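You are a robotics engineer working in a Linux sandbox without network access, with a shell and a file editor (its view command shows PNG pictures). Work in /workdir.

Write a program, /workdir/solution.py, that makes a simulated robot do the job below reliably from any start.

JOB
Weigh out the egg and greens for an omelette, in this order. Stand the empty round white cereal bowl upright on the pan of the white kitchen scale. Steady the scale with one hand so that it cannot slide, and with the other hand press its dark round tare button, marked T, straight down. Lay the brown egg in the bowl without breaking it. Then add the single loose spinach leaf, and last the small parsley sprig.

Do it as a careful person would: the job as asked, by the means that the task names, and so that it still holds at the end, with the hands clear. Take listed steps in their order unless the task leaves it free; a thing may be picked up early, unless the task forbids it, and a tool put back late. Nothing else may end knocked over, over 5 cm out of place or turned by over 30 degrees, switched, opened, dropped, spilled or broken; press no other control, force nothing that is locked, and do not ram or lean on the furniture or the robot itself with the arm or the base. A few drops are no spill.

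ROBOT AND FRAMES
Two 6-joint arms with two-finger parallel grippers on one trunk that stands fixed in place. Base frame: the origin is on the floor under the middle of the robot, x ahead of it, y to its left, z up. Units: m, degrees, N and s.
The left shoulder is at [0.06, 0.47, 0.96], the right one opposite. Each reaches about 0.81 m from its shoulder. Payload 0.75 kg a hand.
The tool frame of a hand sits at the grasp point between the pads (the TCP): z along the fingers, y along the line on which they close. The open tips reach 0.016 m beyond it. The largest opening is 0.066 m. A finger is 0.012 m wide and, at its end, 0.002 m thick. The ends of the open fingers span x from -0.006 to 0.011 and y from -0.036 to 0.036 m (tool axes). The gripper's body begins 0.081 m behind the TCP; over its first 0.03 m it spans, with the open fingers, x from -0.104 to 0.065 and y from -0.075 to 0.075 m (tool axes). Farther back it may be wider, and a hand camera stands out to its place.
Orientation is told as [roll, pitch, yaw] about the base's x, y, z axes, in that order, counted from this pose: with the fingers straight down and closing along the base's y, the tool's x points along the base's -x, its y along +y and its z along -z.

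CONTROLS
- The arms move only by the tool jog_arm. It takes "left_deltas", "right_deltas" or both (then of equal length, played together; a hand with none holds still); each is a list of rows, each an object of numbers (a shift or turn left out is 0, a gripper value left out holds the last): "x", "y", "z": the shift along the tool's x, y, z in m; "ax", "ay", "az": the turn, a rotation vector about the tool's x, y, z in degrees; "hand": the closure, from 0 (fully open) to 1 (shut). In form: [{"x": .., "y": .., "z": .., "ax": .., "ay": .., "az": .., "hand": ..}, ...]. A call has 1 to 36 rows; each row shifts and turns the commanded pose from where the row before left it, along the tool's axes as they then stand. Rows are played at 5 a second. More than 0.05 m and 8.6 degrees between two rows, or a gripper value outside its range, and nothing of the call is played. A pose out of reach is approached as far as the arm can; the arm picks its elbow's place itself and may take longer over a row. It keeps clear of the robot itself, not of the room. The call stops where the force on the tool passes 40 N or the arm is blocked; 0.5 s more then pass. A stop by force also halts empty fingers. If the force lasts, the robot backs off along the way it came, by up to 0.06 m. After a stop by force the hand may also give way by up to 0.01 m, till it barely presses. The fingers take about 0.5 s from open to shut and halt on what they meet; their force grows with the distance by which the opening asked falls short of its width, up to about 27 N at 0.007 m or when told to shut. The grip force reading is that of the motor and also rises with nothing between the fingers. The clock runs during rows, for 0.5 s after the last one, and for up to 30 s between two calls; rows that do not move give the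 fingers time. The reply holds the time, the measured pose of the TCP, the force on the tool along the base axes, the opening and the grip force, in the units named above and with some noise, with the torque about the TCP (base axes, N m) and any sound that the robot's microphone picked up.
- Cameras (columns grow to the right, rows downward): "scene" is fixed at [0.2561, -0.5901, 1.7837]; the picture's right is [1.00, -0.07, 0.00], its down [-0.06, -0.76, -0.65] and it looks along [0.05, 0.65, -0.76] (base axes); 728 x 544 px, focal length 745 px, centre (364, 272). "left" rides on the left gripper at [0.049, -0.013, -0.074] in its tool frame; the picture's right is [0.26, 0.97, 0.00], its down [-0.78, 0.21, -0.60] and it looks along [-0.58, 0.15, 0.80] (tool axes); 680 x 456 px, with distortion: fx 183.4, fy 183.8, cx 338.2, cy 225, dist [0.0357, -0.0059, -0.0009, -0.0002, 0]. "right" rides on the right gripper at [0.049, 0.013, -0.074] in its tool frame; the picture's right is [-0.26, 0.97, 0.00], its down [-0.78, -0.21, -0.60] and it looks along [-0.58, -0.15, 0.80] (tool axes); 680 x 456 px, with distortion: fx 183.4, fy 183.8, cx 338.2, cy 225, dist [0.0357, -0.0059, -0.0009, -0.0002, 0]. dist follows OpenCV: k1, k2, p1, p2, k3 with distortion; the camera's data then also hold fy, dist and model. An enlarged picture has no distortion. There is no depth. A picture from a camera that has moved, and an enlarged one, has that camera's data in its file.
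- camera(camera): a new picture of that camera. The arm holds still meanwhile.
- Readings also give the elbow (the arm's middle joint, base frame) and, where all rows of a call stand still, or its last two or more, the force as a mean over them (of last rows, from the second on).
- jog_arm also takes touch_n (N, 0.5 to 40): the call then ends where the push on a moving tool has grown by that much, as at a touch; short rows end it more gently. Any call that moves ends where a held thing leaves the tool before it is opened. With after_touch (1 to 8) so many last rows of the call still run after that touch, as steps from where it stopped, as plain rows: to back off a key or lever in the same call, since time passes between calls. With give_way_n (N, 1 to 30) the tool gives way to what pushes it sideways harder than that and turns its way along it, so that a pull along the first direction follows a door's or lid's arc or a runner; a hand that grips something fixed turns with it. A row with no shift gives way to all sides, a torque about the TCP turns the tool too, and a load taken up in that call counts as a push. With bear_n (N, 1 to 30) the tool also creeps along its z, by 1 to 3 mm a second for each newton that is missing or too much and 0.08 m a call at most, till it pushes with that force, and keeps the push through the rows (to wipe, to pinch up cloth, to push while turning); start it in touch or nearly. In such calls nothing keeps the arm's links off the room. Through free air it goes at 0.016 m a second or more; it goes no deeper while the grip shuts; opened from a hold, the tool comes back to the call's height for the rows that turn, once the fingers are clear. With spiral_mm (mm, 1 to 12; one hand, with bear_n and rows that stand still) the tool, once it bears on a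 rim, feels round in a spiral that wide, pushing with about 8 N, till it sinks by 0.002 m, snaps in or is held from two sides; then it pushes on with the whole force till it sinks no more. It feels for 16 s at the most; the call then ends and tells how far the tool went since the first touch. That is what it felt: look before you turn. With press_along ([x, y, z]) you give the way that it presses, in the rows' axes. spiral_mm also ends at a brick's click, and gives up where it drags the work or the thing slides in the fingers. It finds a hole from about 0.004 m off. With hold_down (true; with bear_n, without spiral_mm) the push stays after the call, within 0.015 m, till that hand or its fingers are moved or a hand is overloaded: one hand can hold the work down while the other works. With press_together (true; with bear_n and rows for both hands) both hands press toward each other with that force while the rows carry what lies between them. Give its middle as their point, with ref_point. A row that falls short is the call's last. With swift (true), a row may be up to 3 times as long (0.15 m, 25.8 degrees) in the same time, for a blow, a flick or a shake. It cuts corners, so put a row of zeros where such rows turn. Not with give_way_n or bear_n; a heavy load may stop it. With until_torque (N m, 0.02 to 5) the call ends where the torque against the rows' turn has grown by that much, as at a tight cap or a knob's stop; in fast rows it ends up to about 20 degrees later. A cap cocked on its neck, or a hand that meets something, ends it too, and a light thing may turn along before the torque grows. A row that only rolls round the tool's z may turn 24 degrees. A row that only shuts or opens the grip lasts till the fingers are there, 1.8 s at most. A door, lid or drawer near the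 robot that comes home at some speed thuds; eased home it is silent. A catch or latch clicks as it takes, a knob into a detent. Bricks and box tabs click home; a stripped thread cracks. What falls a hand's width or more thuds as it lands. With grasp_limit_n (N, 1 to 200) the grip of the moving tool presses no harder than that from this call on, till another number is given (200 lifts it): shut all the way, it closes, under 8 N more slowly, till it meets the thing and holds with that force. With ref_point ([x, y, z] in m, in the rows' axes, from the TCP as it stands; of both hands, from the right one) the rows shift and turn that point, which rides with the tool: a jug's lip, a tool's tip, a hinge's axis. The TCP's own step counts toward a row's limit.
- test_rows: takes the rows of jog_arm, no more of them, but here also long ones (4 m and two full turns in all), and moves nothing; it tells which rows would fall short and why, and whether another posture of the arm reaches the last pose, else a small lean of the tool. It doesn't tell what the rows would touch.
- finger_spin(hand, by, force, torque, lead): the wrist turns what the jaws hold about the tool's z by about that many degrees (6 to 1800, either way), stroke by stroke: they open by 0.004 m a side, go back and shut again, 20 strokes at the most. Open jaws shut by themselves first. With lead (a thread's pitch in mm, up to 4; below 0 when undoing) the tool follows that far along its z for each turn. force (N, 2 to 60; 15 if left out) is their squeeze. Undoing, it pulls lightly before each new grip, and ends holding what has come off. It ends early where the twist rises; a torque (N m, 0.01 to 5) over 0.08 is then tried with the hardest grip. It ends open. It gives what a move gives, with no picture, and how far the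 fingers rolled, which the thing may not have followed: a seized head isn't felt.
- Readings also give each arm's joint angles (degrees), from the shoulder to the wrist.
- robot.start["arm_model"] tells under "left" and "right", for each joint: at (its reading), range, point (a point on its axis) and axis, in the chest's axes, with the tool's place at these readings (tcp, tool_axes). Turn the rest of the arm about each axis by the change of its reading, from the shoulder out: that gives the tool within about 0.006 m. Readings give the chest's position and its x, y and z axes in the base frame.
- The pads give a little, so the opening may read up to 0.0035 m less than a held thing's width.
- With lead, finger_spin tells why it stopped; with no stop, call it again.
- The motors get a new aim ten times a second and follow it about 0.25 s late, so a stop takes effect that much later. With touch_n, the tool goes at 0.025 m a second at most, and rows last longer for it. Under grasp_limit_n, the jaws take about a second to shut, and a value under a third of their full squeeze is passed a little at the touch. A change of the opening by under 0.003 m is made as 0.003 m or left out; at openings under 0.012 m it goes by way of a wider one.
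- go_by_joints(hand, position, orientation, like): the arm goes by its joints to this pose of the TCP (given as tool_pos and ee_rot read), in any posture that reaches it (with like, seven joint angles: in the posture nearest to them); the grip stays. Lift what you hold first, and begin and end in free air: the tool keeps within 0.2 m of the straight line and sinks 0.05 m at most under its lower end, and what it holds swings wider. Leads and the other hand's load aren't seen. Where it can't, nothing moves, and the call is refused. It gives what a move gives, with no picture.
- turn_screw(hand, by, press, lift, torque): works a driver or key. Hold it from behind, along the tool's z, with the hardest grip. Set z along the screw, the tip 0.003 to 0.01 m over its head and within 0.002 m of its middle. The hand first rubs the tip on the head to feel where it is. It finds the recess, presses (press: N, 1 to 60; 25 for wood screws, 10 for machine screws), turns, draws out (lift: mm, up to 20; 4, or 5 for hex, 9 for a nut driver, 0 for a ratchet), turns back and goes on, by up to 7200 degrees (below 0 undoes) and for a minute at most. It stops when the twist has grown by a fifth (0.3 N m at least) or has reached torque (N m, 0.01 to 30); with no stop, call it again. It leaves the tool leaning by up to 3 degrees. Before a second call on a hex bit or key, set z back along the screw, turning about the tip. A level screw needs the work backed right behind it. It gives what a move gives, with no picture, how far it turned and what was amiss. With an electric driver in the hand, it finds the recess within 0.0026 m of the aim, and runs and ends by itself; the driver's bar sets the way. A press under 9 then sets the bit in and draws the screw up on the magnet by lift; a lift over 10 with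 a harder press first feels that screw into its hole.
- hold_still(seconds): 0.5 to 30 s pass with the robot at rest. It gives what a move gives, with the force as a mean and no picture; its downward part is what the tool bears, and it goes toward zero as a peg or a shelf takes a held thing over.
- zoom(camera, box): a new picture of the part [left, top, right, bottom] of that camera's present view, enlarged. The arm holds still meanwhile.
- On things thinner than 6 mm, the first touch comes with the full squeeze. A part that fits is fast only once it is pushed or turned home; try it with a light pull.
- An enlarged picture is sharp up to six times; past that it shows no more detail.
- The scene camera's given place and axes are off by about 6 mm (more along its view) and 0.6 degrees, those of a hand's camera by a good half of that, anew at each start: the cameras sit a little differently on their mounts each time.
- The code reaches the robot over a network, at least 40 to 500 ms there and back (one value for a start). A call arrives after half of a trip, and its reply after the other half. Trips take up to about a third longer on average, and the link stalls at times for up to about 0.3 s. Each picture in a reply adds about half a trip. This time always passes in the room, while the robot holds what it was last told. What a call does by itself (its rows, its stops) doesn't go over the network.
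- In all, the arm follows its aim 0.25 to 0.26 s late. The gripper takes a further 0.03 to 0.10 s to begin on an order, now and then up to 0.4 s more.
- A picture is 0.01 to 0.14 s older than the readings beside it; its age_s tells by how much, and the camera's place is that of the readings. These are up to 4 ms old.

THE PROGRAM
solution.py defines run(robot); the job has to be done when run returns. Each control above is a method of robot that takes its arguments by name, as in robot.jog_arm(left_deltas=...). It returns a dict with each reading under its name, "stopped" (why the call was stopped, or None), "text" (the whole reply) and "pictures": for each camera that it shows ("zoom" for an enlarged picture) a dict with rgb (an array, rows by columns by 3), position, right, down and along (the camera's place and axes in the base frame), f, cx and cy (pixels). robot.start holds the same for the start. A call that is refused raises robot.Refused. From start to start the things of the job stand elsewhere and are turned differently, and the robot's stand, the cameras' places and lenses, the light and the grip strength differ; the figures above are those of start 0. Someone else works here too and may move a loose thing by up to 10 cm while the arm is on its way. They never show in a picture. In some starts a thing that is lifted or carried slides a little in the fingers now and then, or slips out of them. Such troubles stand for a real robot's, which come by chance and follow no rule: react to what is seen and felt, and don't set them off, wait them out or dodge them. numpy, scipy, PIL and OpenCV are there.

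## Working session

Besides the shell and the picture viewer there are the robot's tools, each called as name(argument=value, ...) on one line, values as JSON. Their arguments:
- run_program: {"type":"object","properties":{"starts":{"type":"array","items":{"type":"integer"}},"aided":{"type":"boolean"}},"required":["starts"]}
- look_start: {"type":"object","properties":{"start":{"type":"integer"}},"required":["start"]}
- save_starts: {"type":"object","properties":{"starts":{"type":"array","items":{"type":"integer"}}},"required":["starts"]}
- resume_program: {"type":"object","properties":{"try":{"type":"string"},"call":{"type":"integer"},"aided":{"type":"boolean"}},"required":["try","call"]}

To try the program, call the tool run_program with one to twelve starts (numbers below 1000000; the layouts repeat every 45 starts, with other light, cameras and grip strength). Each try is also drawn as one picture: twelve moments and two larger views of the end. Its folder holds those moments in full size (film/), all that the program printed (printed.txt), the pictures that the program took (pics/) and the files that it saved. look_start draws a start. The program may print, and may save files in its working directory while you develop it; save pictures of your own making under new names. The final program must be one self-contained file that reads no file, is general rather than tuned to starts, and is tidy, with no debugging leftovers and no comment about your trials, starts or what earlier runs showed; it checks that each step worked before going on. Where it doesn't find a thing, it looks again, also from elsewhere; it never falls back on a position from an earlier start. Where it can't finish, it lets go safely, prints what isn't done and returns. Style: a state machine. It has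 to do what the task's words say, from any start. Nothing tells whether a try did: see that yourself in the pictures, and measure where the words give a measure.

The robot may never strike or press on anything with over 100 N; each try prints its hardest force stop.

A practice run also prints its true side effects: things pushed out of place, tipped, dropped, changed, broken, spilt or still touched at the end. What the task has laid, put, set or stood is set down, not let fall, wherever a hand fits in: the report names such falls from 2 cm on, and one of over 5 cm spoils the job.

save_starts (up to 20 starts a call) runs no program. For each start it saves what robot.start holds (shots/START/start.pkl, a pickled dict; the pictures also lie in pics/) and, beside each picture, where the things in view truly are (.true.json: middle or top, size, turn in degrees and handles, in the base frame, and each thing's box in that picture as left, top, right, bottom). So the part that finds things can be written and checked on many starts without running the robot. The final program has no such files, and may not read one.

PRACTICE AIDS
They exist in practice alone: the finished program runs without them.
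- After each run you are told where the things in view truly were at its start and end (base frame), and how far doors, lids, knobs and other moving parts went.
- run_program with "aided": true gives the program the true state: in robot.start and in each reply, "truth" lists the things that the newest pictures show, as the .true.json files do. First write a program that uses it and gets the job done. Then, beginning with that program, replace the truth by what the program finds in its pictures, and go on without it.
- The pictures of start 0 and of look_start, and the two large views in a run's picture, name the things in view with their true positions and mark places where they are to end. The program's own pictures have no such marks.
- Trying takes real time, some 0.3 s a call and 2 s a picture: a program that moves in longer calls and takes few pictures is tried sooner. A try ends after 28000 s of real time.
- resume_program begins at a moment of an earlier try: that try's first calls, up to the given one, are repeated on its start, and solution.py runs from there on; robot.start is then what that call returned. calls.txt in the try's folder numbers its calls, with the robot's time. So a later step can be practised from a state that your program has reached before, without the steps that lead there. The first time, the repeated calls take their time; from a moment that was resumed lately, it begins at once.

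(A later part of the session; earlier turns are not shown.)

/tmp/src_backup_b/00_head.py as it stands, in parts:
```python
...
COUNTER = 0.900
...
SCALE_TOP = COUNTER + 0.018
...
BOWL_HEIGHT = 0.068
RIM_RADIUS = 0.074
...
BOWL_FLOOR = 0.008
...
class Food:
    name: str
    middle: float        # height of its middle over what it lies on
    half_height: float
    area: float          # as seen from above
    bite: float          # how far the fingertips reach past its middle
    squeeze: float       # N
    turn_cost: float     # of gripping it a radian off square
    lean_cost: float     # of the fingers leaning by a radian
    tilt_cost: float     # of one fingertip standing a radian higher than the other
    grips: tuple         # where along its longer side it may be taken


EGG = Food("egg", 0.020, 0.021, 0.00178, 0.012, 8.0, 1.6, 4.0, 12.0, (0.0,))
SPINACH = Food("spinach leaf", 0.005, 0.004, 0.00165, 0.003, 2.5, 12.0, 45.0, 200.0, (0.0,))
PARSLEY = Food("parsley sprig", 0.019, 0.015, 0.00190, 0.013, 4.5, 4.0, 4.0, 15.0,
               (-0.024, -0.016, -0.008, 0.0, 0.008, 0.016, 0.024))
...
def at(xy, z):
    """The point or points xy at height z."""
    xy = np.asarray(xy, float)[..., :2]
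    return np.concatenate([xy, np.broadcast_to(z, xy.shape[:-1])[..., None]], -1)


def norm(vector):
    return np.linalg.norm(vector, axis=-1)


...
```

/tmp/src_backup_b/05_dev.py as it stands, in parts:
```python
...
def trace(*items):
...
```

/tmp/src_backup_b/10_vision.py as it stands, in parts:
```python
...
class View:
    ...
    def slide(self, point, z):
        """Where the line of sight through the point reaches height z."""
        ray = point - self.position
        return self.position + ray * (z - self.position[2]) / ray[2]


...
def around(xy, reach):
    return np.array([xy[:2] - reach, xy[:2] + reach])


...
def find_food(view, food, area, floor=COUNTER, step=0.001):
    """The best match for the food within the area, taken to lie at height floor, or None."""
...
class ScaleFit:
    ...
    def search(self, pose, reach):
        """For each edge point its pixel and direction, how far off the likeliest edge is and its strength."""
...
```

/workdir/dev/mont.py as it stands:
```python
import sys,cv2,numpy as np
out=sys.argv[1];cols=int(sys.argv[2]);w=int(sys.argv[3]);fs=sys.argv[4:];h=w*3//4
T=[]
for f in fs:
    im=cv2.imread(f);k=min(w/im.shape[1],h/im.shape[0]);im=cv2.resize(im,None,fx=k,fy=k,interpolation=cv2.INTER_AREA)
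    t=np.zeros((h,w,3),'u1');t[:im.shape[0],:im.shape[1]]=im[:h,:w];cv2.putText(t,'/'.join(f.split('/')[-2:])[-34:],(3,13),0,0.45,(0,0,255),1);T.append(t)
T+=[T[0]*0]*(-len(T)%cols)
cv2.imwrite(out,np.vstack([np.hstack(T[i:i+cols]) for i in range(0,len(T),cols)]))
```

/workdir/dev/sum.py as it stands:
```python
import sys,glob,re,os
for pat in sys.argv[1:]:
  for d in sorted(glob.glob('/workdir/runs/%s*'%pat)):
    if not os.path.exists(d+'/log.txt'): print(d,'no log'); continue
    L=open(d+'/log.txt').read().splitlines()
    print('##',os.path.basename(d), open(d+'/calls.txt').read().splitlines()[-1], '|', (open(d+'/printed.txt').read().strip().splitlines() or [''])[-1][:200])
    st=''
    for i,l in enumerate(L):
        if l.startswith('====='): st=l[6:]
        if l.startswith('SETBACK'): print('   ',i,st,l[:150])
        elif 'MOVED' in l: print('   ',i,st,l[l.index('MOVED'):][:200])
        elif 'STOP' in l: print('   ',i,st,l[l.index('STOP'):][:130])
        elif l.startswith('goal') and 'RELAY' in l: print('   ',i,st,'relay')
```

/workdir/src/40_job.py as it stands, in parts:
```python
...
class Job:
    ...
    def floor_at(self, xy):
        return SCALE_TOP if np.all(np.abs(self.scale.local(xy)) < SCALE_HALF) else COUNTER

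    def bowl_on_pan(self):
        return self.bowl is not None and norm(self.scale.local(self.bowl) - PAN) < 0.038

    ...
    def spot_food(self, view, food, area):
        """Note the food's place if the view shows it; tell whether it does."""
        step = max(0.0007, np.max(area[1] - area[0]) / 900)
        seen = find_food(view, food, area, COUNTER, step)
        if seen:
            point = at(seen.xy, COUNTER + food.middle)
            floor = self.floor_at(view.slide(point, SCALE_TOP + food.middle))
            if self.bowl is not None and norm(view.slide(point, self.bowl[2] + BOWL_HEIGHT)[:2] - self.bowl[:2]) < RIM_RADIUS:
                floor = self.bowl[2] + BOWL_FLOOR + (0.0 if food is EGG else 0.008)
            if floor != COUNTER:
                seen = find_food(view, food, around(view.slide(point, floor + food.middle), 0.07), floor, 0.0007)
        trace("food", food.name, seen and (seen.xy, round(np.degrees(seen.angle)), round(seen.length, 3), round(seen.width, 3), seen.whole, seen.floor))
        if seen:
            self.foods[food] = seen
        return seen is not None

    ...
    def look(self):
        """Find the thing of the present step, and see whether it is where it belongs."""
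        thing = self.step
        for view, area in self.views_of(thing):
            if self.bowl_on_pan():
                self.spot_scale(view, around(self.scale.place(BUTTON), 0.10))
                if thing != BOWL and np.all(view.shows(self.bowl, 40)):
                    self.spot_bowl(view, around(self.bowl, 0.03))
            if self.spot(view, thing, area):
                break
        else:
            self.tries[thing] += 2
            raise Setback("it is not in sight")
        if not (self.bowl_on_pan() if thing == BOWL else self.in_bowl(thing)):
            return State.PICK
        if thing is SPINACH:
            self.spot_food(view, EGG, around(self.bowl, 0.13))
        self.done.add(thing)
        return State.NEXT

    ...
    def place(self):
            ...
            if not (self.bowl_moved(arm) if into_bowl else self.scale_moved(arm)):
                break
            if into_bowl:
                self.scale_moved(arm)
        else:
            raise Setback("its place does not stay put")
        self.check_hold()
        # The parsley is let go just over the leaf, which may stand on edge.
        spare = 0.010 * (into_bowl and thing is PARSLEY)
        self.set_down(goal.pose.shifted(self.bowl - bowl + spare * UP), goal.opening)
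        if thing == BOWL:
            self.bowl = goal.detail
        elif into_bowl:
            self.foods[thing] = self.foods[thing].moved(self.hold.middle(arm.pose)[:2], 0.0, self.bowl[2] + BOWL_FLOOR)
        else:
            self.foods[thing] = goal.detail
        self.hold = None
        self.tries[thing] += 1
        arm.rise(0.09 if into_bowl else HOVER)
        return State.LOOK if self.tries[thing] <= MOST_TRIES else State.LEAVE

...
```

```bash
cd /workdir && python3 dev/sum.py 030 | cut -c1-200 | grep -v "reach the button"; for s in 70 74 77 72; do ls runs/030_start$s/v*.jpg | tail -3; done; python3 dev/mont.py /tmp/m.png 4 480 $(for s in 70 74 77 72; do ls runs/030_start$s/v*.jpg | tail -2; done)
```

```text
## 030_start68 154 280.2 s jog_arm | All done.
    323 PLACE parsley sprig MOVED spinach leaf [0.398, -0.095, 0.962]->[0.392, -0.098, 0.959]
## 030_start69 185 300.4 s jog_arm | All done.
    59 PICK cereal bowl SETBACK it is no longer where it was
    63 LOOK cereal bowl MOVED cereal bowl [0.394, 0.291, 0.934]->[0.384, 0.309, 0.934]
    333 PICK parsley sprig STOP stopped in row 5 (left hand): the held thing left the tool; the commanded pose is now the measured one | [0.262, 0.235, 0.922
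    334 PICK parsley sprig SETBACK the left arm was stopped in row 5 (left hand): the held thing left the tool
## 030_start70 190 308.1 s jog_arm | All done.
## 030_start71 189 302.3 s jog_arm | All done.
    383 PLACE parsley sprig MOVED spinach leaf [0.521, -0.066, 0.954]->[0.519, -0.071, 0.955]
    385 PLACE parsley sprig MOVED spinach leaf [0.519, -0.071, 0.955]->[0.514, -0.074, 0.958]
    388 PLACE parsley sprig MOVED spinach leaf [0.514, -0.074, 0.958]->[0.511, -0.067, 0.957]
    389 PLACE parsley sprig MOVED spinach leaf [0.511, -0.067, 0.957]->[0.513, -0.07, 0.949]
## 030_start72 221 319.3 s jog_arm | All done.
    186 PLACE egg relay
    311 PLACE spinach leaf relay
    440 PLACE parsley sprig MOVED spinach leaf [0.53, 0.057, 0.945]->[0.535, 0.056, 0.944]
    446 PLACE parsley sprig MOVED spinach leaf [0.535, 0.056, 0.944]->[0.535, 0.061, 0.943]
## 030_start73 152 234.9 s jog_arm | All done.
    319 PLACE parsley sprig MOVED spinach leaf [0.449, -0.072, 0.956]->[0.471, -0.079, 0.947]
## 030_start74 162 288.9 s jog_arm | All done.
    328 PLACE parsley sprig MOVED spinach leaf [0.472, -0.059, 0.953]->[0.464, -0.059, 0.954]
    333 PLACE parsley sprig MOVED egg [0.495, -0.042, 0.945]->[0.492, -0.039, 0.945]
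    335 PLACE parsley sprig MOVED egg [0.492, -0.039, 0.945]->[0.491, -0.035, 0.945]
## 030_start75 167 321.0 s jog_arm | All done.
    129 TARE cereal bowl SETBACK something is in the fingers' way
    355 PLACE parsley sprig MOVED spinach leaf [0.452, -0.088, 0.956]->[0.45, -0.085, 0.959]
## 030_start76 90 142.0 s jog_arm | Not done: taring the scale; laying the egg in the bowl; adding the spinach leaf; adding the parsley sprig.
## 030_start77 188 302.9 s jog_arm | All done.
    386 PLACE parsley sprig MOVED egg [0.484, -0.137, 0.946]->[0.488, -0.136, 0.946] MOVED spinach leaf [0.464, -0.152, 0.959]->[0.469, -0.152, 0.96]
    387 PLACE parsley sprig MOVED spinach leaf [0.469, -0.152, 0.96]->[0.466, -0.151, 0.956]
## 030_start78 208 352.3 s jog_arm | All done.
    177 PLACE egg relay
    292 PLACE spinach leaf relay
    425 PLACE parsley sprig STOP stopped in row 3 (left hand): the held thing left the tool; the commanded pose is now the measured one | [0.478, 0.029, 0.972
## 030_start79 184 294.7 s jog_arm | All done.
    182 PLACE egg relay
    379 PLACE parsley sprig MOVED spinach leaf [0.468, 0.031, 0.96]->[0.468, 0.024, 0.959]
    383 PLACE parsley sprig MOVED spinach leaf [0.468, 0.024, 0.959]->[0.462, 0.022, 0.969]
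    385 PLACE parsley sprig MOVED spinach leaf [0.462, 0.022, 0.969]->[0.464, 0.029, 0.958]
runs/030_start70/v036.jpg
runs/030_start70/v037.jpg
runs/030_start70/v038.jpg
runs/030_start74/v032.jpg
runs/030_start74/v033.jpg
runs/030_start74/v034.jpg
runs/030_start77/v034.jpg
runs/030_start77/v035.jpg
runs/030_start77/v036.jpg
runs/030_start72/v039.jpg
runs/030_start72/v040.jpg
runs/030_start72/v041.jpg
```

View /tmp/m.png

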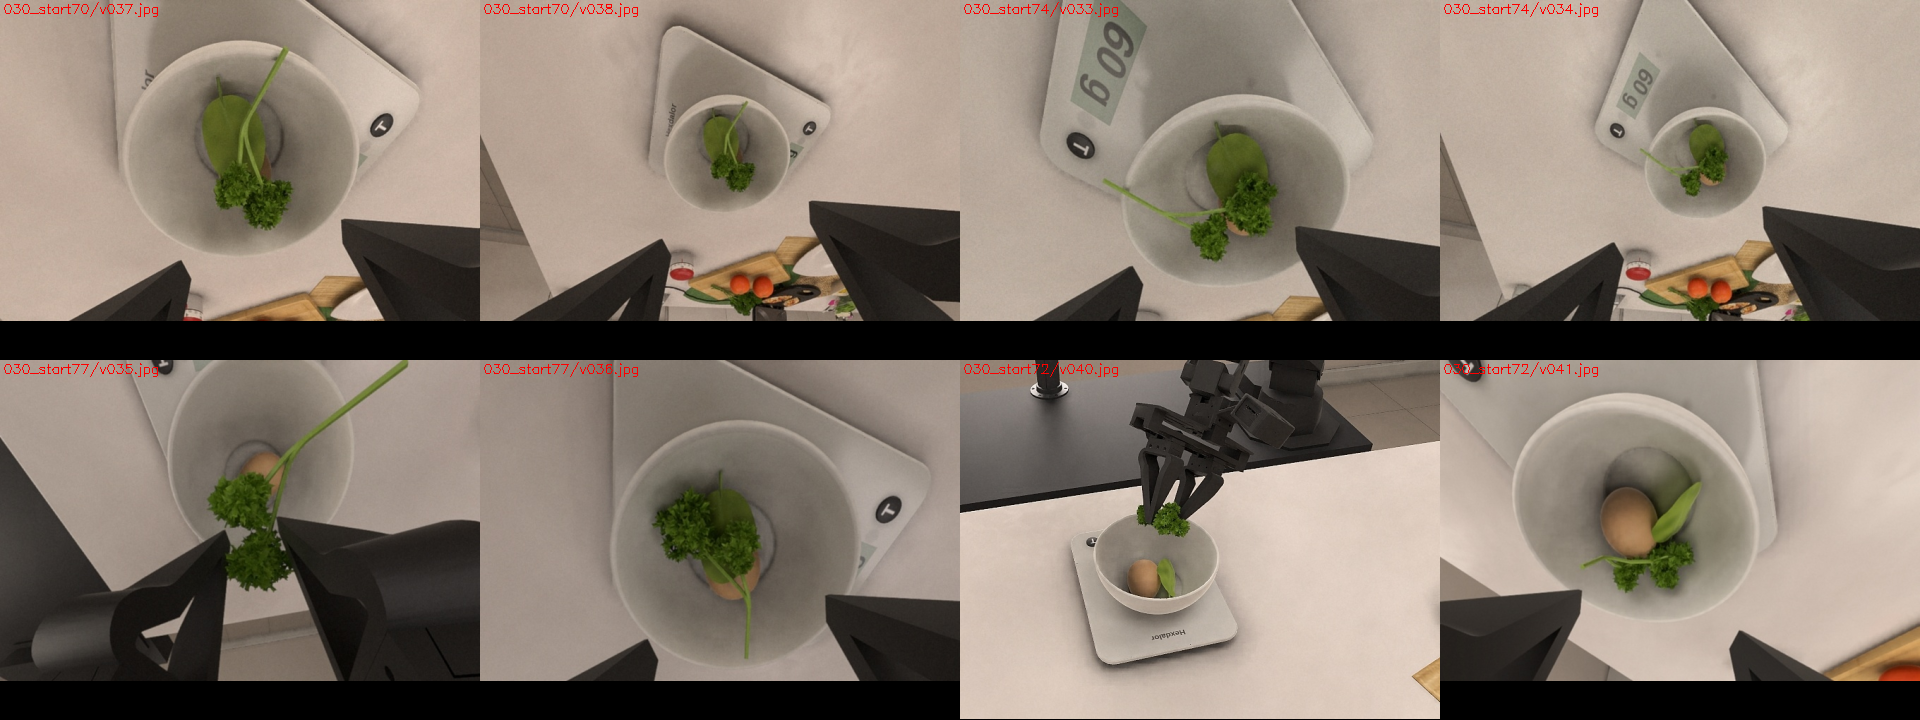

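```bash
cd /workdir && for s in 70 74; do echo == $s; grep -n "===== LOOK spinach" runs/030_start$s/log.txt | tail -1; awk '/===== PLACE spinach/{f=1} f' runs/030_start$s/log.txt | grep -v "miss \[" | cut -c1-200 | grep -v "^bowl\|^scale" | tail -62; done; cat dev/rel.py | head -40
```

```text
== 70
322:===== LOOK spinach leaf
  jog right 242.4000 2 [ 0.4921 -0.0836  0.9705] L 0.564 F 5 4.3000 o 0.0503   | [0.506, -0.09, 0.954] tilt 26
  jog right 244.9000 9 [ 0.4863 -0.089   1.0514] L 0.564 F 23 5.2000 o 0.0503   | [0.506, -0.09, 0.954] tilt 26
===== LOOK spinach leaf
  jog right 246.2000 3 [ 0.4662 -0.1061  1.0769] L 0.568 F 8 -6.5000 o 0.0660   | [0.506, -0.09, 0.954] tilt 26
  look right v030
food spinach leaf None
  jog right 248.5000 6 [ 0.4178 -0.1502  1.1728] L 0.567 F 25 11.4000 o 0.0660   | [0.506, -0.09, 0.954] tilt 26
  look right v031
food spinach leaf (array([ 0.5069, -0.0755]), -142, np.float64(0.071), np.float64(0.044), True, np.float64(0.934))
food egg (array([ 0.5298, -0.0493]), 141, np.float64(0.042), np.float64(0.004), np.False_, np.float64(0.926))
===== NEXT spinach leaf
===== LOOK parsley sprig
  jog right 252.6000 14 [ 0.3082 -0.4725  1.1483] L 0.468 F 14 7.4000 o 0.0660   | [0.323, 0.177, 0.921] tilt 21
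  jog left 256.1000 14 [0.3518 0.1664 1.0502] L 0.529 F 22 -7.6000 o 0.0660   | [0.323, 0.177, 0.921] tilt 21
  look left v032
food parsley sprig (array([0.3335, 0.1853]), 73, np.float64(0.072), np.float64(0.034), True, 0.9)
===== PICK parsley sprig
grasp right cost 6.0 lean 45 L 0.570 roll -9 at [0.3284 0.1781 0.9229] open 0.053 0.03077605571472268
  jog left 262.4000 14 [0.3053 0.4781 1.1469] L 0.468 F 16 9.0000 o 0.0660   | [0.323, 0.177, 0.921] tilt 21
  jog right 269.1000 29 [0.3336 0.1793 0.9906] L 0.577 F 20 -0.7000 o 0.0660   | [0.323, 0.177, 0.921] tilt 21
  look right v033
food parsley sprig (array([0.3334, 0.1875]), 67, np.float64(0.067), np.float64(0.035), False, 0.9)
grasp right cost 2.9 lean 45 L 0.564 roll 4 at [0.3266 0.1726 0.9229] open 0.051 0.029222244378277657
  jog right 271.4000 6 [0.3281 0.1735 0.9782] L 0.567 F 31 1.6000 o 0.0660   | [0.323, 0.177, 0.921] tilt 21
  look right v034
food parsley sprig (array([0.3332, 0.1874]), 64, np.float64(0.082), np.float64(0.037), True, 0.9)
grasp right cost 2.9 lean 45 L 0.564 roll 10 at [0.3271 0.1722 0.9229] open 0.054 0.032129319253858715
  jog right 273.1000 2 [0.3277 0.1715 0.9762] L 0.568 F 9 1.6000 o 0.0540   | [0.323, 0.177, 0.921] tilt 21
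  look right v035
food parsley sprig (array([0.3331, 0.1868]), 64, np.float64(0.082), np.float64(0.037), True, 0.9)
still there [-0.1109 -0.6829  0.    ]
  jog right 274.9000 4 [0.3246 0.1743 0.9552] L 0.568 F 7 2.5000 o 0.0540   | [0.323, 0.177, 0.921] tilt 21
  jog right 276.2000 3 [0.3287 0.172  0.9448] L 0.567 F 4 3.6000 o 0.0540   | [0.323, 0.177, 0.921] tilt 21
  jog right 277.4000 3 [0.3276 0.1718 0.9307] L 0.568 F 25 -0.6000 o 0.0540   | [0.323, 0.177, 0.921] tilt 21
  jog right 278.5000 2 [0.327  0.1735 0.9241] L 0.568 F 7 3.8000 o 0.0540   | [0.323, 0.177, 0.921] tilt 21
at grasp [-0.1243  1.2564  1.2024]
  jog right 281.2000 2 [0.3258 0.1737 0.9214] L 0.568 F 17 2.3000 o 0.0290   | [0.323, 0.177, 0.921] tilt 21
  jog right 282.1000 1 [0.3258 0.1737 0.9214] L 0.568 F 15 2.7000 o 0.0290   | [0.323, 0.177, 0.921] tilt 21
  jog right 284.0000 6 [0.3262 0.1742 0.9503] L 0.568 F 13 -7.1000 o 0.0290   | [0.324, 0.178, 0.95] tilt 22
===== PLACE parsley sprig
goal right cost 5.7 lean 24 L 0.554 roll -27 at [ 0.5043 -0.0721  0.9802] open 0.039 308
  jog right 288.9000 20 [ 0.4986 -0.0808  1.0672] L 0.559 F 17 -0.6000 o 0.0278   | [0.493, -0.078, 1.065] tilt 13
  look right v036
  jog right 291.2000 6 [ 0.5031 -0.0719  1.0115] L 0.566 F 26 -7.4000 o 0.0278   | [0.498, -0.07, 1.009] tilt 17
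  jog right 292.5000 3 [ 0.5046 -0.0691  1.0028] L 0.564 F 7 6.3000 o 0.0278   | [0.499, -0.067, 1.0] tilt 17
  jog right 293.4000 1 [ 0.5036 -0.068   0.9964] L 0.564 F 13 0.2000 o 0.0278   | [0.498, -0.066, 0.994] tilt 17
  jog right 294.2000 1 [ 0.5039 -0.0682  0.9942] L 0.564 F 7 6.5000 o 0.0278   | [0.498, -0.066, 0.992] tilt 17
  jog right 295.1000 1 [ 0.5038 -0.0681  0.99  ] L 0.565 F 23 -3.2000 o 0.0279   | [0.498, -0.066, 0.988] tilt 18
  jog right 296.0000 1 [ 0.5038 -0.0681  0.99  ] L 0.565 F 10 3.6000 o 0.0279   | [0.498, -0.066, 0.988] tilt 18
landed -0.0002 [ 0.9559  1.6824 -0.1715]
  jog right 297.3000 2 [ 0.5034 -0.0679  0.9886] L 0.564 F 4 3.4000 o 0.0389   | [0.498, -0.067, 0.989] tilt 18
  jog right 299.8000 9 [ 0.4955 -0.0745  1.0738] L 0.566 F 8 -7.2000 o 0.0389   | [0.498, -0.067, 0.989] tilt 18
===== LOOK parsley sprig
  jog right 301.6000 6 [ 0.4713 -0.0912  1.0782] L 0.558 F 25 6.1000 o 0.0658   | [0.498, -0.067, 0.989] tilt 18
  look right v037
food parsley sprig None
  jog right 303.9000 5 [ 0.422  -0.1349  1.1676] L 0.562 F 8 -7.7000 o 0.0658   | [0.498, -0.067, 0.989] tilt 18
  look right v038
food parsley sprig (array([ 0.5322, -0.0457]), 80, np.float64(0.071), np.float64(0.045), True, np.float64(0.934))
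===== NEXT parsley sprig
===== LEAVE parsley sprig
  jog right 308.1000 15 [ 0.3087 -0.4699  1.1498] L 0.468 F 14 7.5000 o 0.0658   | [0.498, -0.067, 0.989] tilt 18
== 74
273:===== LOOK spinach leaf
  jog right 214.7000 3 [ 0.4663 -0.07    0.9835] L 0.578 F 6 5.4000 o 0.0398   | [0.47, -0.064, 0.968] tilt 4
  jog right 215.7000 1 [ 0.4651 -0.0713  0.9793] L 0.578 F 22 -4.7000 o 0.0398   | [0.469, -0.065, 0.964] tilt 3
  jog right 216.8000 1 [ 0.4651 -0.0711  0.9754] L 0.578 F 24 -4.4000 o 0.0398   | [0.469, -0.065, 0.96] tilt 4
landed 0.0005 [-0.9108 -1.0012  0.8752]
  jog right 218.0000 2 [ 0.4652 -0.071   0.9753] L 0.578 F 11 -0.2000 o 0.0500   | [0.472, -0.059, 0.953] tilt 34
  jog right 220.6000 9 [ 0.4572 -0.078   1.0658] L 0.579 F 17 1.6000 o 0.0500   | [0.472, -0.059, 0.953] tilt 34
===== LOOK spinach leaf
  jog right 222.6000 6 [ 0.441  -0.096   1.0783] L 0.562 F 29 9.2000 o 0.0660   | [0.472, -0.059, 0.953] tilt 34
  look right v027
food spinach leaf None
  jog right 225.3000 6 [ 0.3925 -0.1429  1.1724] L 0.561 F 19 7.3000 o 0.0660   | [0.472, -0.059, 0.953] tilt 34
  look right v028
food spinach leaf (array([ 0.4825, -0.0568]), -142, np.float64(0.073), np.float64(0.043), True, np.float64(0.934))
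food egg (array([ 0.5092, -0.0332]), 134, np.float64(0.045), np.float64(0.004), np.False_, np.float64(0.926))
===== NEXT spinach leaf
===== LOOK parsley sprig
  jog right 229.9000 15 [ 0.3103 -0.479   1.1474] L 0.469 F 15 8.3000 o 0.0660   | [0.281, 0.205, 0.921] tilt 21
  jog left 232.9000 11 [0.301  0.2163 1.0549] L 0.454 F 5 5.1000 o 0.0660   | [0.281, 0.205, 0.921] tilt 21
  look left v029
food parsley sprig (array([0.2822, 0.2225]), 149, np.float64(0.073), np.float64(0.034), True, 0.9)
===== PICK parsley sprig
grasp left cost 10.2 lean 0 L 0.371 roll -18 at [0.2865 0.225  0.922 ] open 0.058 0.03638695146576321
  jog left 236.3000 4 [0.2864 0.2255 0.9973] L 0.369 F 13 2.9000 o 0.0660   | [0.281, 0.205, 0.921] tilt 21
  look left v030
food parsley sprig (array([0.2822, 0.2233]), 149, np.float64(0.074), np.float64(0.034), True, 0.9)
grasp left cost 0.0 lean 0 L 0.371 roll -18 at [0.2864 0.2255 0.922 ] open 0.060 0.038126400592883226
  jog left 238.5000 4 [0.2868 0.2237 0.966 ] L 0.364 F 5 5.2000 o 0.0598   | [0.281, 0.205, 0.921] tilt 21
  look left v031
food parsley sprig (array([0.2821, 0.2232]), 149, np.float64(0.074), np.float64(0.034), True, 0.9)
still there [-0.0642 -0.1632  0.    ]
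  jog left 240.4000 3 [0.2858 0.2271 0.953 ] L 0.367 F 11 -2.9000 o 0.0598   | [0.281, 0.205, 0.921] tilt 21
  jog left 241.9000 3 [0.2887 0.2225 0.9435] L 0.367 F 5 2.6000 o 0.0598   | [0.281, 0.205, 0.921] tilt 21
  jog left 243.3000 3 [0.2877 0.2245 0.9314] L 0.368 F 10 -0.9000 o 0.0598   | [0.281, 0.205, 0.921] tilt 21
  jog left 244.7000 3 [0.2865 0.226  0.922 ] L 0.367 F 3 2.8000 o 0.0598   | [0.281, 0.205, 0.921] tilt 21
at grasp [0.0849 0.5042 0.0497]
  jog left 247.7000 2 [0.2859 0.2261 0.9216] L 0.366 F 5 3.7000 o 0.0330   | [0.281, 0.206, 0.921] tilt 21
  jog left 248.7000 1 [0.2859 0.2261 0.9216] L 0.366 F 4 3.6000 o 0.0326   | [0.281, 0.206, 0.921] tilt 21
  jog left 250.7000 6 [0.2871 0.2245 0.9549] L 0.367 F 9 -4.3000 o 0.0326   | [0.283, 0.205, 0.955] tilt 21
===== PLACE parsley sprig
goal left cost 9.4 lean 36 L 0.586 roll -1 at [ 0.4877 -0.0572  0.9676] open 0.043 434
  jog left 257.9000 27 [ 0.4828 -0.0524  1.0489] L 0.584 F 7 0.9000 o 0.0326   | [0.47, -0.068, 1.053] tilt 39
  look left v032
  jog left 260.5000 6 [ 0.4881 -0.0574  0.9989] L 0.587 F 27 -4.9000 o 0.0326   | [0.476, -0.073, 1.002] tilt 35
  jog left 262.5000 3 [ 0.4879 -0.0572  0.9892] L 0.586 F 18 -2.4000 o 0.0313   | [0.48, -0.076, 0.99] tilt 20 MOVED spinach leaf [0.472, -0.059, 0.953]->[0.464, -0.059, 0.954]
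  jog left 263.6000 1 [ 0.4882 -0.0577  0.989 ] L 0.586 F 23 -1.0000 o 0.0313   | [0.48, -0.077, 0.99] tilt 20
  jog left 264.6000 1 [ 0.4883 -0.0582  0.9885] L 0.587 F 11 9.9000 o 0.0313   | [0.48, -0.077, 0.99] tilt 20
  jog left 265.6000 1 [ 0.488  -0.0589  0.9858] L 0.587 F 15 0.7000 o 0.0316   | [0.48, -0.076, 0.989] tilt 20
  jog left 266.5000 1 [ 0.4872 -0.0596  0.9809] L 0.587 F 25 -0.7000 o 0.0313   | [0.479, -0.075, 0.989] tilt 21 MOVED egg [0.495, -0.042, 0.945]->[0.492, -0.039, 0.945]
landed 0.0029 [ 0.2504 -2.3479  3.3158]
  jog left 268.0000 2 [ 0.487  -0.0597  0.9738] L 0.587 F 5 4.7000 o 0.0425   | [0.475, -0.075, 0.988] tilt 21 MOVED egg [0.492, -0.039, 0.945]->[0.491, -0.035, 0.945]
  jog left 270.6000 9 [ 0.4824 -0.054   1.061 ] L 0.588 F 33 8.1000 o 0.0425   | [0.472, -0.075, 0.987] tilt 23
===== LOOK parsley sprig
  jog left 277.2000 29 [0.3193 0.4716 1.1526] L 0.469 F 13 8.2000 o 0.0425   | [0.472, -0.075, 0.987] tilt 23
  jog right 281.4000 17 [ 0.4506 -0.0993  1.0624] L 0.555 F 22 -8.2000 o 0.0660   | [0.472, -0.075, 0.987] tilt 23
  look right v033
food parsley sprig None
  jog right 284.2000 6 [ 0.4076 -0.1369  1.1667] L 0.568 F 7 -6.9000 o 0.0660   | [0.472, -0.075, 0.987] tilt 23
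  look right v034
food parsley sprig (array([ 0.4966, -0.0453]), 166, np.float64(0.091), np.float64(0.043), True, np.float64(0.934))
===== NEXT parsley sprig
===== LEAVE parsley sprig
  jog right 288.9000 15 [ 0.3084 -0.4818  1.1443] L 0.466 F 15 8.0000 o 0.0660   | [0.472, -0.075, 0.987] tilt 23
import sys,glob,re
for name in sys.argv[2:]:
  print(name)
  for d in sorted(glob.glob('/workdir/runs/%s*'%sys.argv[1])):
    L=open(d+'/log.txt').read().splitlines()
    blocks=[];cur=None
    for l in L:
        if l.startswith('====='):
            cur=[l]; blocks.append(cur)
        elif cur is not None: cur.append(l)
    for k,b in enumerate(blocks):
        if b[0].startswith('===== PLACE '+name):
            g=[l for l in b if l.startswith('goal')]
            if not g or 'RELAY' in g[-1]: continue
            out=[]
            for l in b:
                m=re.match(r'  jog \w+ \S+ (\d+) \[\s*(\S+)\s+(\S+)\s+(\S+?)\s*\].*\| \[\S+ \S+ (\S+)\] tilt (\d+)(.*)',l)
                if m: out.append('%.0f/%.0f%s'%(float(m[4])*1000-900,float(m[5])*1000-900,''.join('*'+x[0] for x in re.findall(r'MOVED (\w+)',m[7]))))
                if l.startswith('landed'): out.append('L%.1f'%(1000*float(l.split()[1])))
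            print(d[-7:], re.search(r'cost.*L \S+',g[-1])[0], ' '.join(out[1:]))
```

```bash
cd /workdir && cat > dev/fin.py <<'EOF'
import sys,glob,re,numpy as np
rows=[]
for pat in sys.argv[1:]:
  for d in sorted(glob.glob('/workdir/runs/%s*'%pat)):
    try: L=open(d+'/log.txt').read().splitlines()
    except: continue
    st='';last={};goal={};grasp={};bowl=None
    for l in L:
        if l.startswith('====='): st=l.split(None,2)[2]
        m=re.search(r'\| \[(\S+), (\S+), (\S+)\] tilt (\d+)',l)
        if m and l.startswith('  jog'): last[st]=np.array([float(m[i]) for i in (1,2,3,4)])
        if l.startswith('goal') and 'RELAY' not in l: goal[st]=l
        if l.startswith('grasp'): grasp[st]=l
    if 'parsley sprig' not in goal or 'parsley sprig' not in last: continue
    def g(l):
        m=re.search(r'(\w+) cost (\S+) lean (\d+) L (\S+) roll (\S+) at \[\s*(\S+)\s+(\S+)\s+(\S+?)\s*\]',l); return m
    b=last['cereal bowl'];e=last['egg'];s=last['spinach leaf'];p=last['parsley sprig']
    gp,gs,gg=g(goal['parsley sprig']),g(goal['spinach leaf']),g(grasp['parsley sprig'])
    r=lambda v:1000*np.hypot(*(v[:2]-b[:2]))
    print('%s egg r%2.0f | leaf c%4s z%.0f r%2.0f t%3.0f | pars grasp %2s goal %s c%4s lean %2s L%s z%.0f -> z%.0f r%2.0f t%3.0f'%(d[-11:],r(e),gs[2],1000*s[2]-900,r(s),s[3],gg[3],gp[1][0],gp[2],gp[3],gp[4],1000*float(gp[8])-900,1000*p[2]-900,r(p),p[3]))
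    rows.append(p[2])
print(np.percentile(rows,[0,25,50,75,90,100]))
EOF
python3 dev/fin.py 027 028 030
```

```text
027_start11 egg r 8 | leaf c 8.5 z45 r22 t 64 | pars grasp  0 goal l c12.0 lean 42 L0.570 z82 -> z77 r17 t 74
027_start14 egg r21 | leaf c 8.1 z45 r 9 t 40 | pars grasp  0 goal l c 6.9 lean 30 L0.547 z72 -> z71 r50 t 50
/027_start3 egg r12 | leaf c 9.9 z54 r16 t 50 | pars grasp  8 goal r c 9.4 lean 24 L0.566 z71 -> z70 r18 t 30
027_start46 egg r13 | leaf c 9.8 z46 r24 t 65 | pars grasp 22 goal r c 7.9 lean 36 L0.548 z82 -> z76 r15 t 27
027_start47 egg r17 | leaf c 8.3 z50 r12 t 46 | pars grasp 17 goal r c 5.4 lean 24 L0.540 z65 -> z70 r24 t 81
027_start49 egg r 7 | leaf c 9.4 z54 r23 t 23 | pars grasp  0 goal l c 8.4 lean 30 L0.574 z82 -> z69 r11 t 44
027_start50 egg r 1 | leaf c 9.2 z35 r20 t166 | pars grasp 31 goal r c 7.5 lean 18 L0.550 z77 -> z75 r31 t 97
027_start51 egg r21 | leaf c 7.3 z31 r18 t 11 | pars grasp  0 goal l c 5.2 lean 12 L0.564 z69 -> z65 r36 t118
027_start52 egg r 2 | leaf c10.3 z46 r24 t 74 | pars grasp  0 goal l c 5.7 lean 18 L0.550 z71 -> z74 r25 t 28
027_start53 egg r 8 | leaf c 9.6 z57 r21 t 38 | pars grasp  0 goal r c 4.8 lean 12 L0.566 z69 -> z84 r23 t 45
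027_start54 egg r19 | leaf c 8.0 z47 r11 t 45 | pars grasp 11 goal r c 6.7 lean 30 L0.565 z74 -> z70 r25 t 79
028_start56 egg r 6 | leaf c 9.2 z46 r22 t 70 | pars grasp  0 goal l c10.4 lean 42 L0.558 z84 -> z66 r13 t 36
028_start57 egg r 2 | leaf c10.4 z47 r22 t 72 | pars grasp  0 goal l c 8.5 lean 24 L0.571 z75 -> z76 r36 t 30
028_start58 egg r 3 | leaf c10.7 z47 r26 t110 | pars grasp  0 goal r c 6.4 lean 18 L0.561 z72 -> z71 r24 t 72
028_start59 egg r16 | leaf c 8.9 z45 r21 t 56 | pars grasp  0 goal l c10.1 lean 24 L0.566 z67 -> z65 r24 t 80
028_start60 egg r21 | leaf c 8.0 z49 r12 t 48 | pars grasp 34 goal r c 3.0 lean 24 L0.561 z67 -> z61 r46 t165
028_start61 egg r10 | leaf c10.0 z56 r21 t 36 | pars grasp  0 goal l c 8.8 lean 18 L0.560 z73 -> z72 r42 t116
028_start62 egg r17 | leaf c 9.5 z46 r21 t 62 | pars grasp  0 goal l c 6.6 lean 12 L0.564 z76 -> z73 r15 t 68
028_start63 egg r10 | leaf c 9.8 z56 r20 t 52 | pars grasp  0 goal l c 5.8 lean 30 L0.539 z70 -> z78 r26 t 37
028_start64 egg r 7 | leaf c 9.8 z47 r25 t 79 | pars grasp  0 goal r c 4.3 lean  0 L0.563 z68 -> z73 r20 t 96
028_start65 egg r 1 | leaf c 9.7 z56 r22 t 32 | pars grasp  0 goal r c 4.7 lean  6 L0.559 z69 -> z73 r30 t 29
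028_start66 egg r 8 | leaf c 9.7 z57 r22 t 39 | pars grasp  0 goal l c 8.1 lean 36 L0.547 z82 -> z71 r15 t 39
028_start67 egg r18 | leaf c 9.4 z40 r21 t 39 | pars grasp 17 goal r c 6.9 lean 24 L0.562 z76 -> z64 r14 t 30
030_start68 egg r 5 | leaf c10.2 z59 r23 t 35 | pars grasp 40 goal r c 8.6 lean 24 L0.490 z81 -> z75 r37 t 34
030_start69 egg r11 | leaf c11.1 z46 r20 t 67 | pars grasp  0 goal l c 7.5 lean 18 L0.569 z71 -> z76 r14 t 60
030_start70 egg r 7 | leaf c 9.0 z54 r21 t 26 | pars grasp 45 goal r c 5.7 lean 24 L0.554 z80 -> z89 r25 t 18
030_start71 egg r15 | leaf c 9.8 z54 r15 t 54 | pars grasp 15 goal r c 8.3 lean 24 L0.565 z76 -> z74 r29 t 86
030_start72 egg r16 | leaf c 9.3 z45 r16 t 56 | pars grasp  0 goal l c 8.3 lean 36 L0.553 z84 -> z80 r20 t 59
030_start73 egg r11 | leaf c 9.9 z56 r18 t 56 | pars grasp 23 goal r c 4.6 lean 12 L0.568 z70 -> z74 r40 t112
030_start74 egg r11 | leaf c 9.0 z53 r18 t 34 | pars grasp  0 goal l c 9.4 lean 36 L0.586 z68 -> z87 r30 t 23
030_start75 egg r 2 | leaf c 9.7 z56 r24 t 29 | pars grasp  8 goal r c 9.4 lean 12 L0.548 z72 -> z74 r38 t 38
030_start77 egg r 2 | leaf c 9.8 z57 r24 t 26 | pars grasp  0 goal r c 5.2 lean  0 L0.562 z70 -> z82 r21 t 39
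030_start78 egg r19 | leaf c 8.6 z45 r17 t 60 | pars grasp  0 goal l c 7.1 lean 30 L0.551 z78 -> z72 r26 t 76
030_start79 egg r 5 | leaf c15.6 z60 r24 t 43 | pars grasp  0 goal l c 8.3 lean 24 L0.544 z75 -> z72 r32 t103
[0.961   0.97025 0.973   0.976   0.9814  0.989  ]
```

```bash
cd /workdir && for d in runs/027_start53 runs/030_start77 runs/030_start70 runs/030_start74 runs/028_start63 runs/030_start72 runs/028_start65 runs/028_start66 runs/030_start75 runs/030_start68 runs/028_start61 runs/027_start49; do echo $d; grep "^food egg" $d/log.txt | tail -2 | sed 's/np.float64//g;s/array//' | cut -c1-150; done; grep -c "None" runs/030_*/log.txt | head -0; for f in egg "spinach leaf" "parsley sprig"; do echo $f $(cat runs/02[78]_*/log.txt runs/030_*/log.txt | grep -c "^food $f None"); done
```

```text
runs/027_start53
food egg (([ 0.4768, -0.0563]), 48, (0.052), (0.042), True, (0.926))
food egg (([ 0.4895, -0.0453]), 136, (0.041), (0.004), np.False_, (0.926))
runs/030_start77
food egg (([ 0.4889, -0.1313]), -150, (0.057), (0.041), True, (0.926))
food egg (([ 0.5021, -0.1196]), 136, (0.043), (0.004), np.False_, (0.926))
runs/030_start70
food egg (([ 0.5173, -0.064 ]), 52, (0.058), (0.042), True, (0.926))
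food egg (([ 0.5298, -0.0493]), 141, (0.042), (0.004), np.False_, (0.926))
runs/030_start74
food egg (([ 0.4942, -0.0471]), -136, (0.059), (0.042), True, (0.926))
food egg (([ 0.5092, -0.0332]), 134, (0.045), (0.004), np.False_, (0.926))
runs/028_start63
food egg (([0.5054, 0.0428]), 138, (0.051), (0.042), True, (0.926))
food egg (([0.5173, 0.0314]), 48, (0.041), (0.004), np.False_, (0.926))
runs/030_start72
food egg (([0.5104, 0.0292]), 171, (0.051), (0.041), True, (0.926))
food egg (([0.5092, 0.0276]), 161, (0.055), (0.037), True, (0.926))
runs/028_start65
food egg (([ 0.4651, -0.1431]), 50, (0.057), (0.042), True, (0.926))
food egg (([ 0.4799, -0.1339]), 109, (0.044), (0.004), np.False_, (0.926))
runs/028_start66
food egg (([ 0.463 , -0.0037]), 53, (0.052), (0.042), True, (0.926))
food egg (([ 0.4725, -0.0032]), 85, (0.053), (0.031), True, (0.926))
runs/030_start75
food egg (([ 0.4826, -0.0751]), -139, (0.058), (0.042), True, (0.926))
food egg None
runs/030_start68
food egg (([ 0.4049, -0.0842]), 47, (0.053), (0.042), True, (0.926))
food egg None
runs/028_start61
food egg (([0.5087, 0.0571]), 152, (0.051), (0.042), True, (0.926))
food egg None
runs/027_start49
food egg (([ 0.4764, -0.0019]), -139, (0.059), (0.042), True, (0.926))
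food egg (([ 0.4815, -0.0026]), 83, (0.059), (0.031), True, (0.926))
egg 4
spinach leaf 25
parsley sprig 9
```

```bash
cd /workdir && python3 - <<'EOF'
p='src/00_head.py'
t=open(p).read()
t=t.replace('''    half_height: float
    area: float ''','''    half_height: float
    heaped: float        # how high over the bowl's floor it comes to lie on what is there before it
    area: float ''')
t=t.replace('Food("egg", 0.020, 0.021, 0.00178','Food("egg", 0.020, 0.021, 0.0, 0.00178')
t=t.replace('Food("spinach leaf", 0.005, 0.004, 0.00165','Food("spinach leaf", 0.005, 0.004, 0.016, 0.00165')
t=t.replace('Food("parsley sprig", 0.019, 0.015, 0.00190','Food("parsley sprig", 0.019, 0.015, 0.024, 0.00190')
open(p,'w').write(t)
p='src/40_job.py'
t=open(p).read()
old=t[t.index('        seen = find_food(view, food, area, COUNTER, step)'):t.index('        trace("food"')]
new='''        expected = self.foods[food].floor if food in self.foods else COUNTER
        seen = find_food(view, food, area, expected, step)
        if seen:
            point = at(seen.xy, expected + food.middle)
            floor = self.floor_at(view.slide(point, SCALE_TOP + food.middle))
            if self.bowl is not None and norm(view.slide(point, self.bowl[2] + BOWL_HEIGHT)[:2] - self.bowl[:2]) < RIM_RADIUS:
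                floor = self.floor_in_bowl(food)
            if floor != expected:
                seen = find_food(view, food, around(view.slide(point, floor + food.middle), 0.07), floor, 0.0007)
'''
t=t.replace(old,new)
t=t.replace('''    def bowl_on_pan(self):''','''    def floor_in_bowl(self, food):
        return self.bowl[2] + BOWL_FLOOR + food.heaped

    def bowl_on_pan(self):''')
t=t.replace("0.0, self.bowl[2] + BOWL_FLOOR)","0.0, self.floor_in_bowl(thing))")
old='''            self.spot_food(view, EGG, around(self.bowl, 0.13))
'''
new='''            # The leaf may have pushed the egg aside, or it may cover it.
            egg = find_food(view, EGG, around(self.bowl, 0.09), self.floor_in_bowl(EGG))
            trace("egg again", egg and (egg.xy, egg.whole))
            if egg and egg.whole:
                self.foods[EGG] = egg
'''
assert old in t
t=t.replace(old,new)
t=t.replace("spare = 0.010 *","spare = 0.006 *")
open(p,'w').write(t)
EOF
python3 build.py; python3 dev/show.py 030_start75 105 165 2>/dev/null | grep -v "miss \[" | cut -c1-190
```

```text
built 1927 lines
106  look scene v012
107 scale (Scale(xy=([ 0.5061, -0.0756]), angle=0.2265), 0.6488)
108  jog right 100.9 4 [ 0.5991 -0.1197 0.9586] L 0.550 F 7 6.6 o 0.0 | [0.471, -0.074, 0.952] tilt 0
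110  jog right 102.3 3 [ 0.6026 -0.1201 0.9473] L 0.554 F 25 -1.5 o 0.0 | [0.471, -0.074, 0.952] tilt 0
112  jog right 103.4 1 [ 0.6031 -0.1199 0.9465] L 0.555 F 5 4.3 o 0.0 | [0.471, -0.074, 0.952] tilt 0
113  jog right 104.4 1 [ 0.6031 -0.1201 0.9421] L 0.554 F 9 1.9 o 0.0 | [0.471, -0.074, 0.952] tilt 0
114  jog right 105.4 1 [ 0.6035 -0.1199 0.9407] L 0.554 F 7 6.1 o 0.0 | [0.471, -0.074, 0.952] tilt 0
115  jog right 106.4 1 [ 0.6038 -0.1201 0.937 ] L 0.555 F 25 0.8 o 0.0 | [0.471, -0.074, 0.952] tilt 0
116  jog right 107.6 1 [ 0.6042 -0.1197 0.9369] L 0.555 F 12 4.1 o 0.0 | [0.471, -0.074, 0.952] tilt 0
117  jog right 108.6 1 [ 0.6045 -0.1195 0.9371] L 0.555 F 17 7.2 o 0.0 | [0.471, -0.074, 0.952] tilt 0
118 steady [4.8222 0.6312 3.11 ]
119  jog left 114.9 27 [ 0.5689 -0.001 0.985 ] L 0.579 F 27 -3.3 o 0.0329 | [0.471, -0.074, 0.952] tilt 0 other z 0.9300 Fz 6.9
121  look left v013
122 button [-2.3258 5.3596]
123  jog left 116.7 2 [0.5691 0.0051 0.9603] L 0.573 F 32 2.1 o 0.0 | [0.471, -0.074, 0.952] tilt 0 other z 0.9300 Fz 5.9
125  jog left 117.9 2 [0.5666 0.0048 0.959 ] L 0.571 F 20 -1.1 o 0.0 | [0.471, -0.074, 0.952] tilt 0 other z 0.9300 Fz 7.7
127  jog left 119.3 3 [0.5677 0.0039 0.957 ] L 0.573 F 13 1.4 o 0.0 | [0.471, -0.074, 0.952] tilt 0 other z 0.9300 Fz 6.8
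129 SETBACK something is in the fingers' way
130 ===== RECOVER cereal bowl
131  jog left 121.4 6 [0.568 0.0037 1.0017] L 0.575 F 28 1.8 o 0.0 | [0.471, -0.074, 0.952] tilt 0 other z 0.9299 Fz 8.4
133  jog right 123.8 8 [ 0.6032 -0.1214 1.0034] L 0.554 F 29 2.0 o 0.0 | [0.471, -0.074, 0.952] tilt 0
135  jog left 129.0 22 [0.3226 0.4737 1.1466] L 0.463 F 14 6.9 o 0.0 | [0.471, -0.074, 0.952] tilt 0
137  jog right 134.1 21 [ 0.3207 -0.4739 1.1518] L 0.466 F 15 7.5 o 0.0 | [0.471, -0.074, 0.952] tilt 0
139 ===== NEXT cereal bowl
140 ===== TARE cereal bowl
141 tare left cost 10.3 lean 40 L 0.585 roll 80 at [ 0.5695 -0.0012 0.937 ] open 0.000 right cost 3.1 lean 48 L 0.575 roll -148 at [ 0.5854 -0.1341 0.9331] open 0.000 1
142  jog right 141.1 29 [ 0.5822 -0.135 0.9693] L 0.573 F 27 -1.3 o 0.0 | [0.471, -0.074, 0.952] tilt 0
144  look scene v014
145 scale (Scale(xy=([ 0.5061, -0.0753]), angle=0.2247), 0.7083)
146  jog right 143.3 3 [ 0.589 -0.1349 0.9578] L 0.576 F 28 -1.6 o 0.0 | [0.471, -0.074, 0.952] tilt 0
148  jog right 144.7 3 [ 0.586 -0.1342 0.9462] L 0.575 F 6 5.6 o 0.0 | [0.471, -0.074, 0.952] tilt 0
150  jog right 145.7 1 [ 0.5853 -0.1342 0.9407] L 0.575 F 6 3.9 o 0.0 | [0.471, -0.074, 0.952] tilt 0
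151  jog right 146.6 1 [ 0.5852 -0.1343 0.936 ] L 0.575 F 8 2.5 o 0.0 | [0.471, -0.074, 0.952] tilt 0
152  jog right 147.6 1 [ 0.5849 -0.1337 0.9356] L 0.575 F 27 1.5 o 0.0 | [0.471, -0.074, 0.952] tilt 0
153  jog right 148.7 1 [ 0.585 -0.1336 0.9355] L 0.575 F 8 6.0 o 0.0 | [0.471, -0.074, 0.952] tilt 0
154  jog right 149.7 1 [ 0.585 -0.1329 0.9354] L 0.575 F 9 8.3 o 0.0 | [0.471, -0.074, 0.952] tilt 0
155  jog right 150.7 1 [ 0.585 -0.1321 0.935 ] L 0.575 F 21 13.4 o 0.0 | [0.471, -0.074, 0.952] tilt 0
156 steady [-0.4226 1.9561 1.9553]
157  jog left 156.9 27 [0.5679 0.0007 0.9735] L 0.574 F 9 2.3 o 0.0329 | [0.471, -0.074, 0.952] tilt 0 other z 0.9277 Fz 12.4
159  look left v015
160 button [-2.5 5.5]
161  jog left 158.6 2 [0.567 0.0024 0.9719] L 0.575 F 12 -3.5 o 0.0 | [0.471, -0.074, 0.952] tilt 0 other z 0.9277 Fz 11.9
163  jog left 160.0 3 [0.5684 0.0044 0.9662] L 0.572 F 8 6.4 o 0.0 | [0.471, -0.074, 0.952] tilt 0 other z 0.9277 Fz 11.6
165  jog left 161.6 4 [0.5656 0.005 0.9356] L 0.571 F 27 -2.8 o 0.0 | [0.471, -0.074, 0.952] tilt 0 other z 0.9278 Fz 11.9
```

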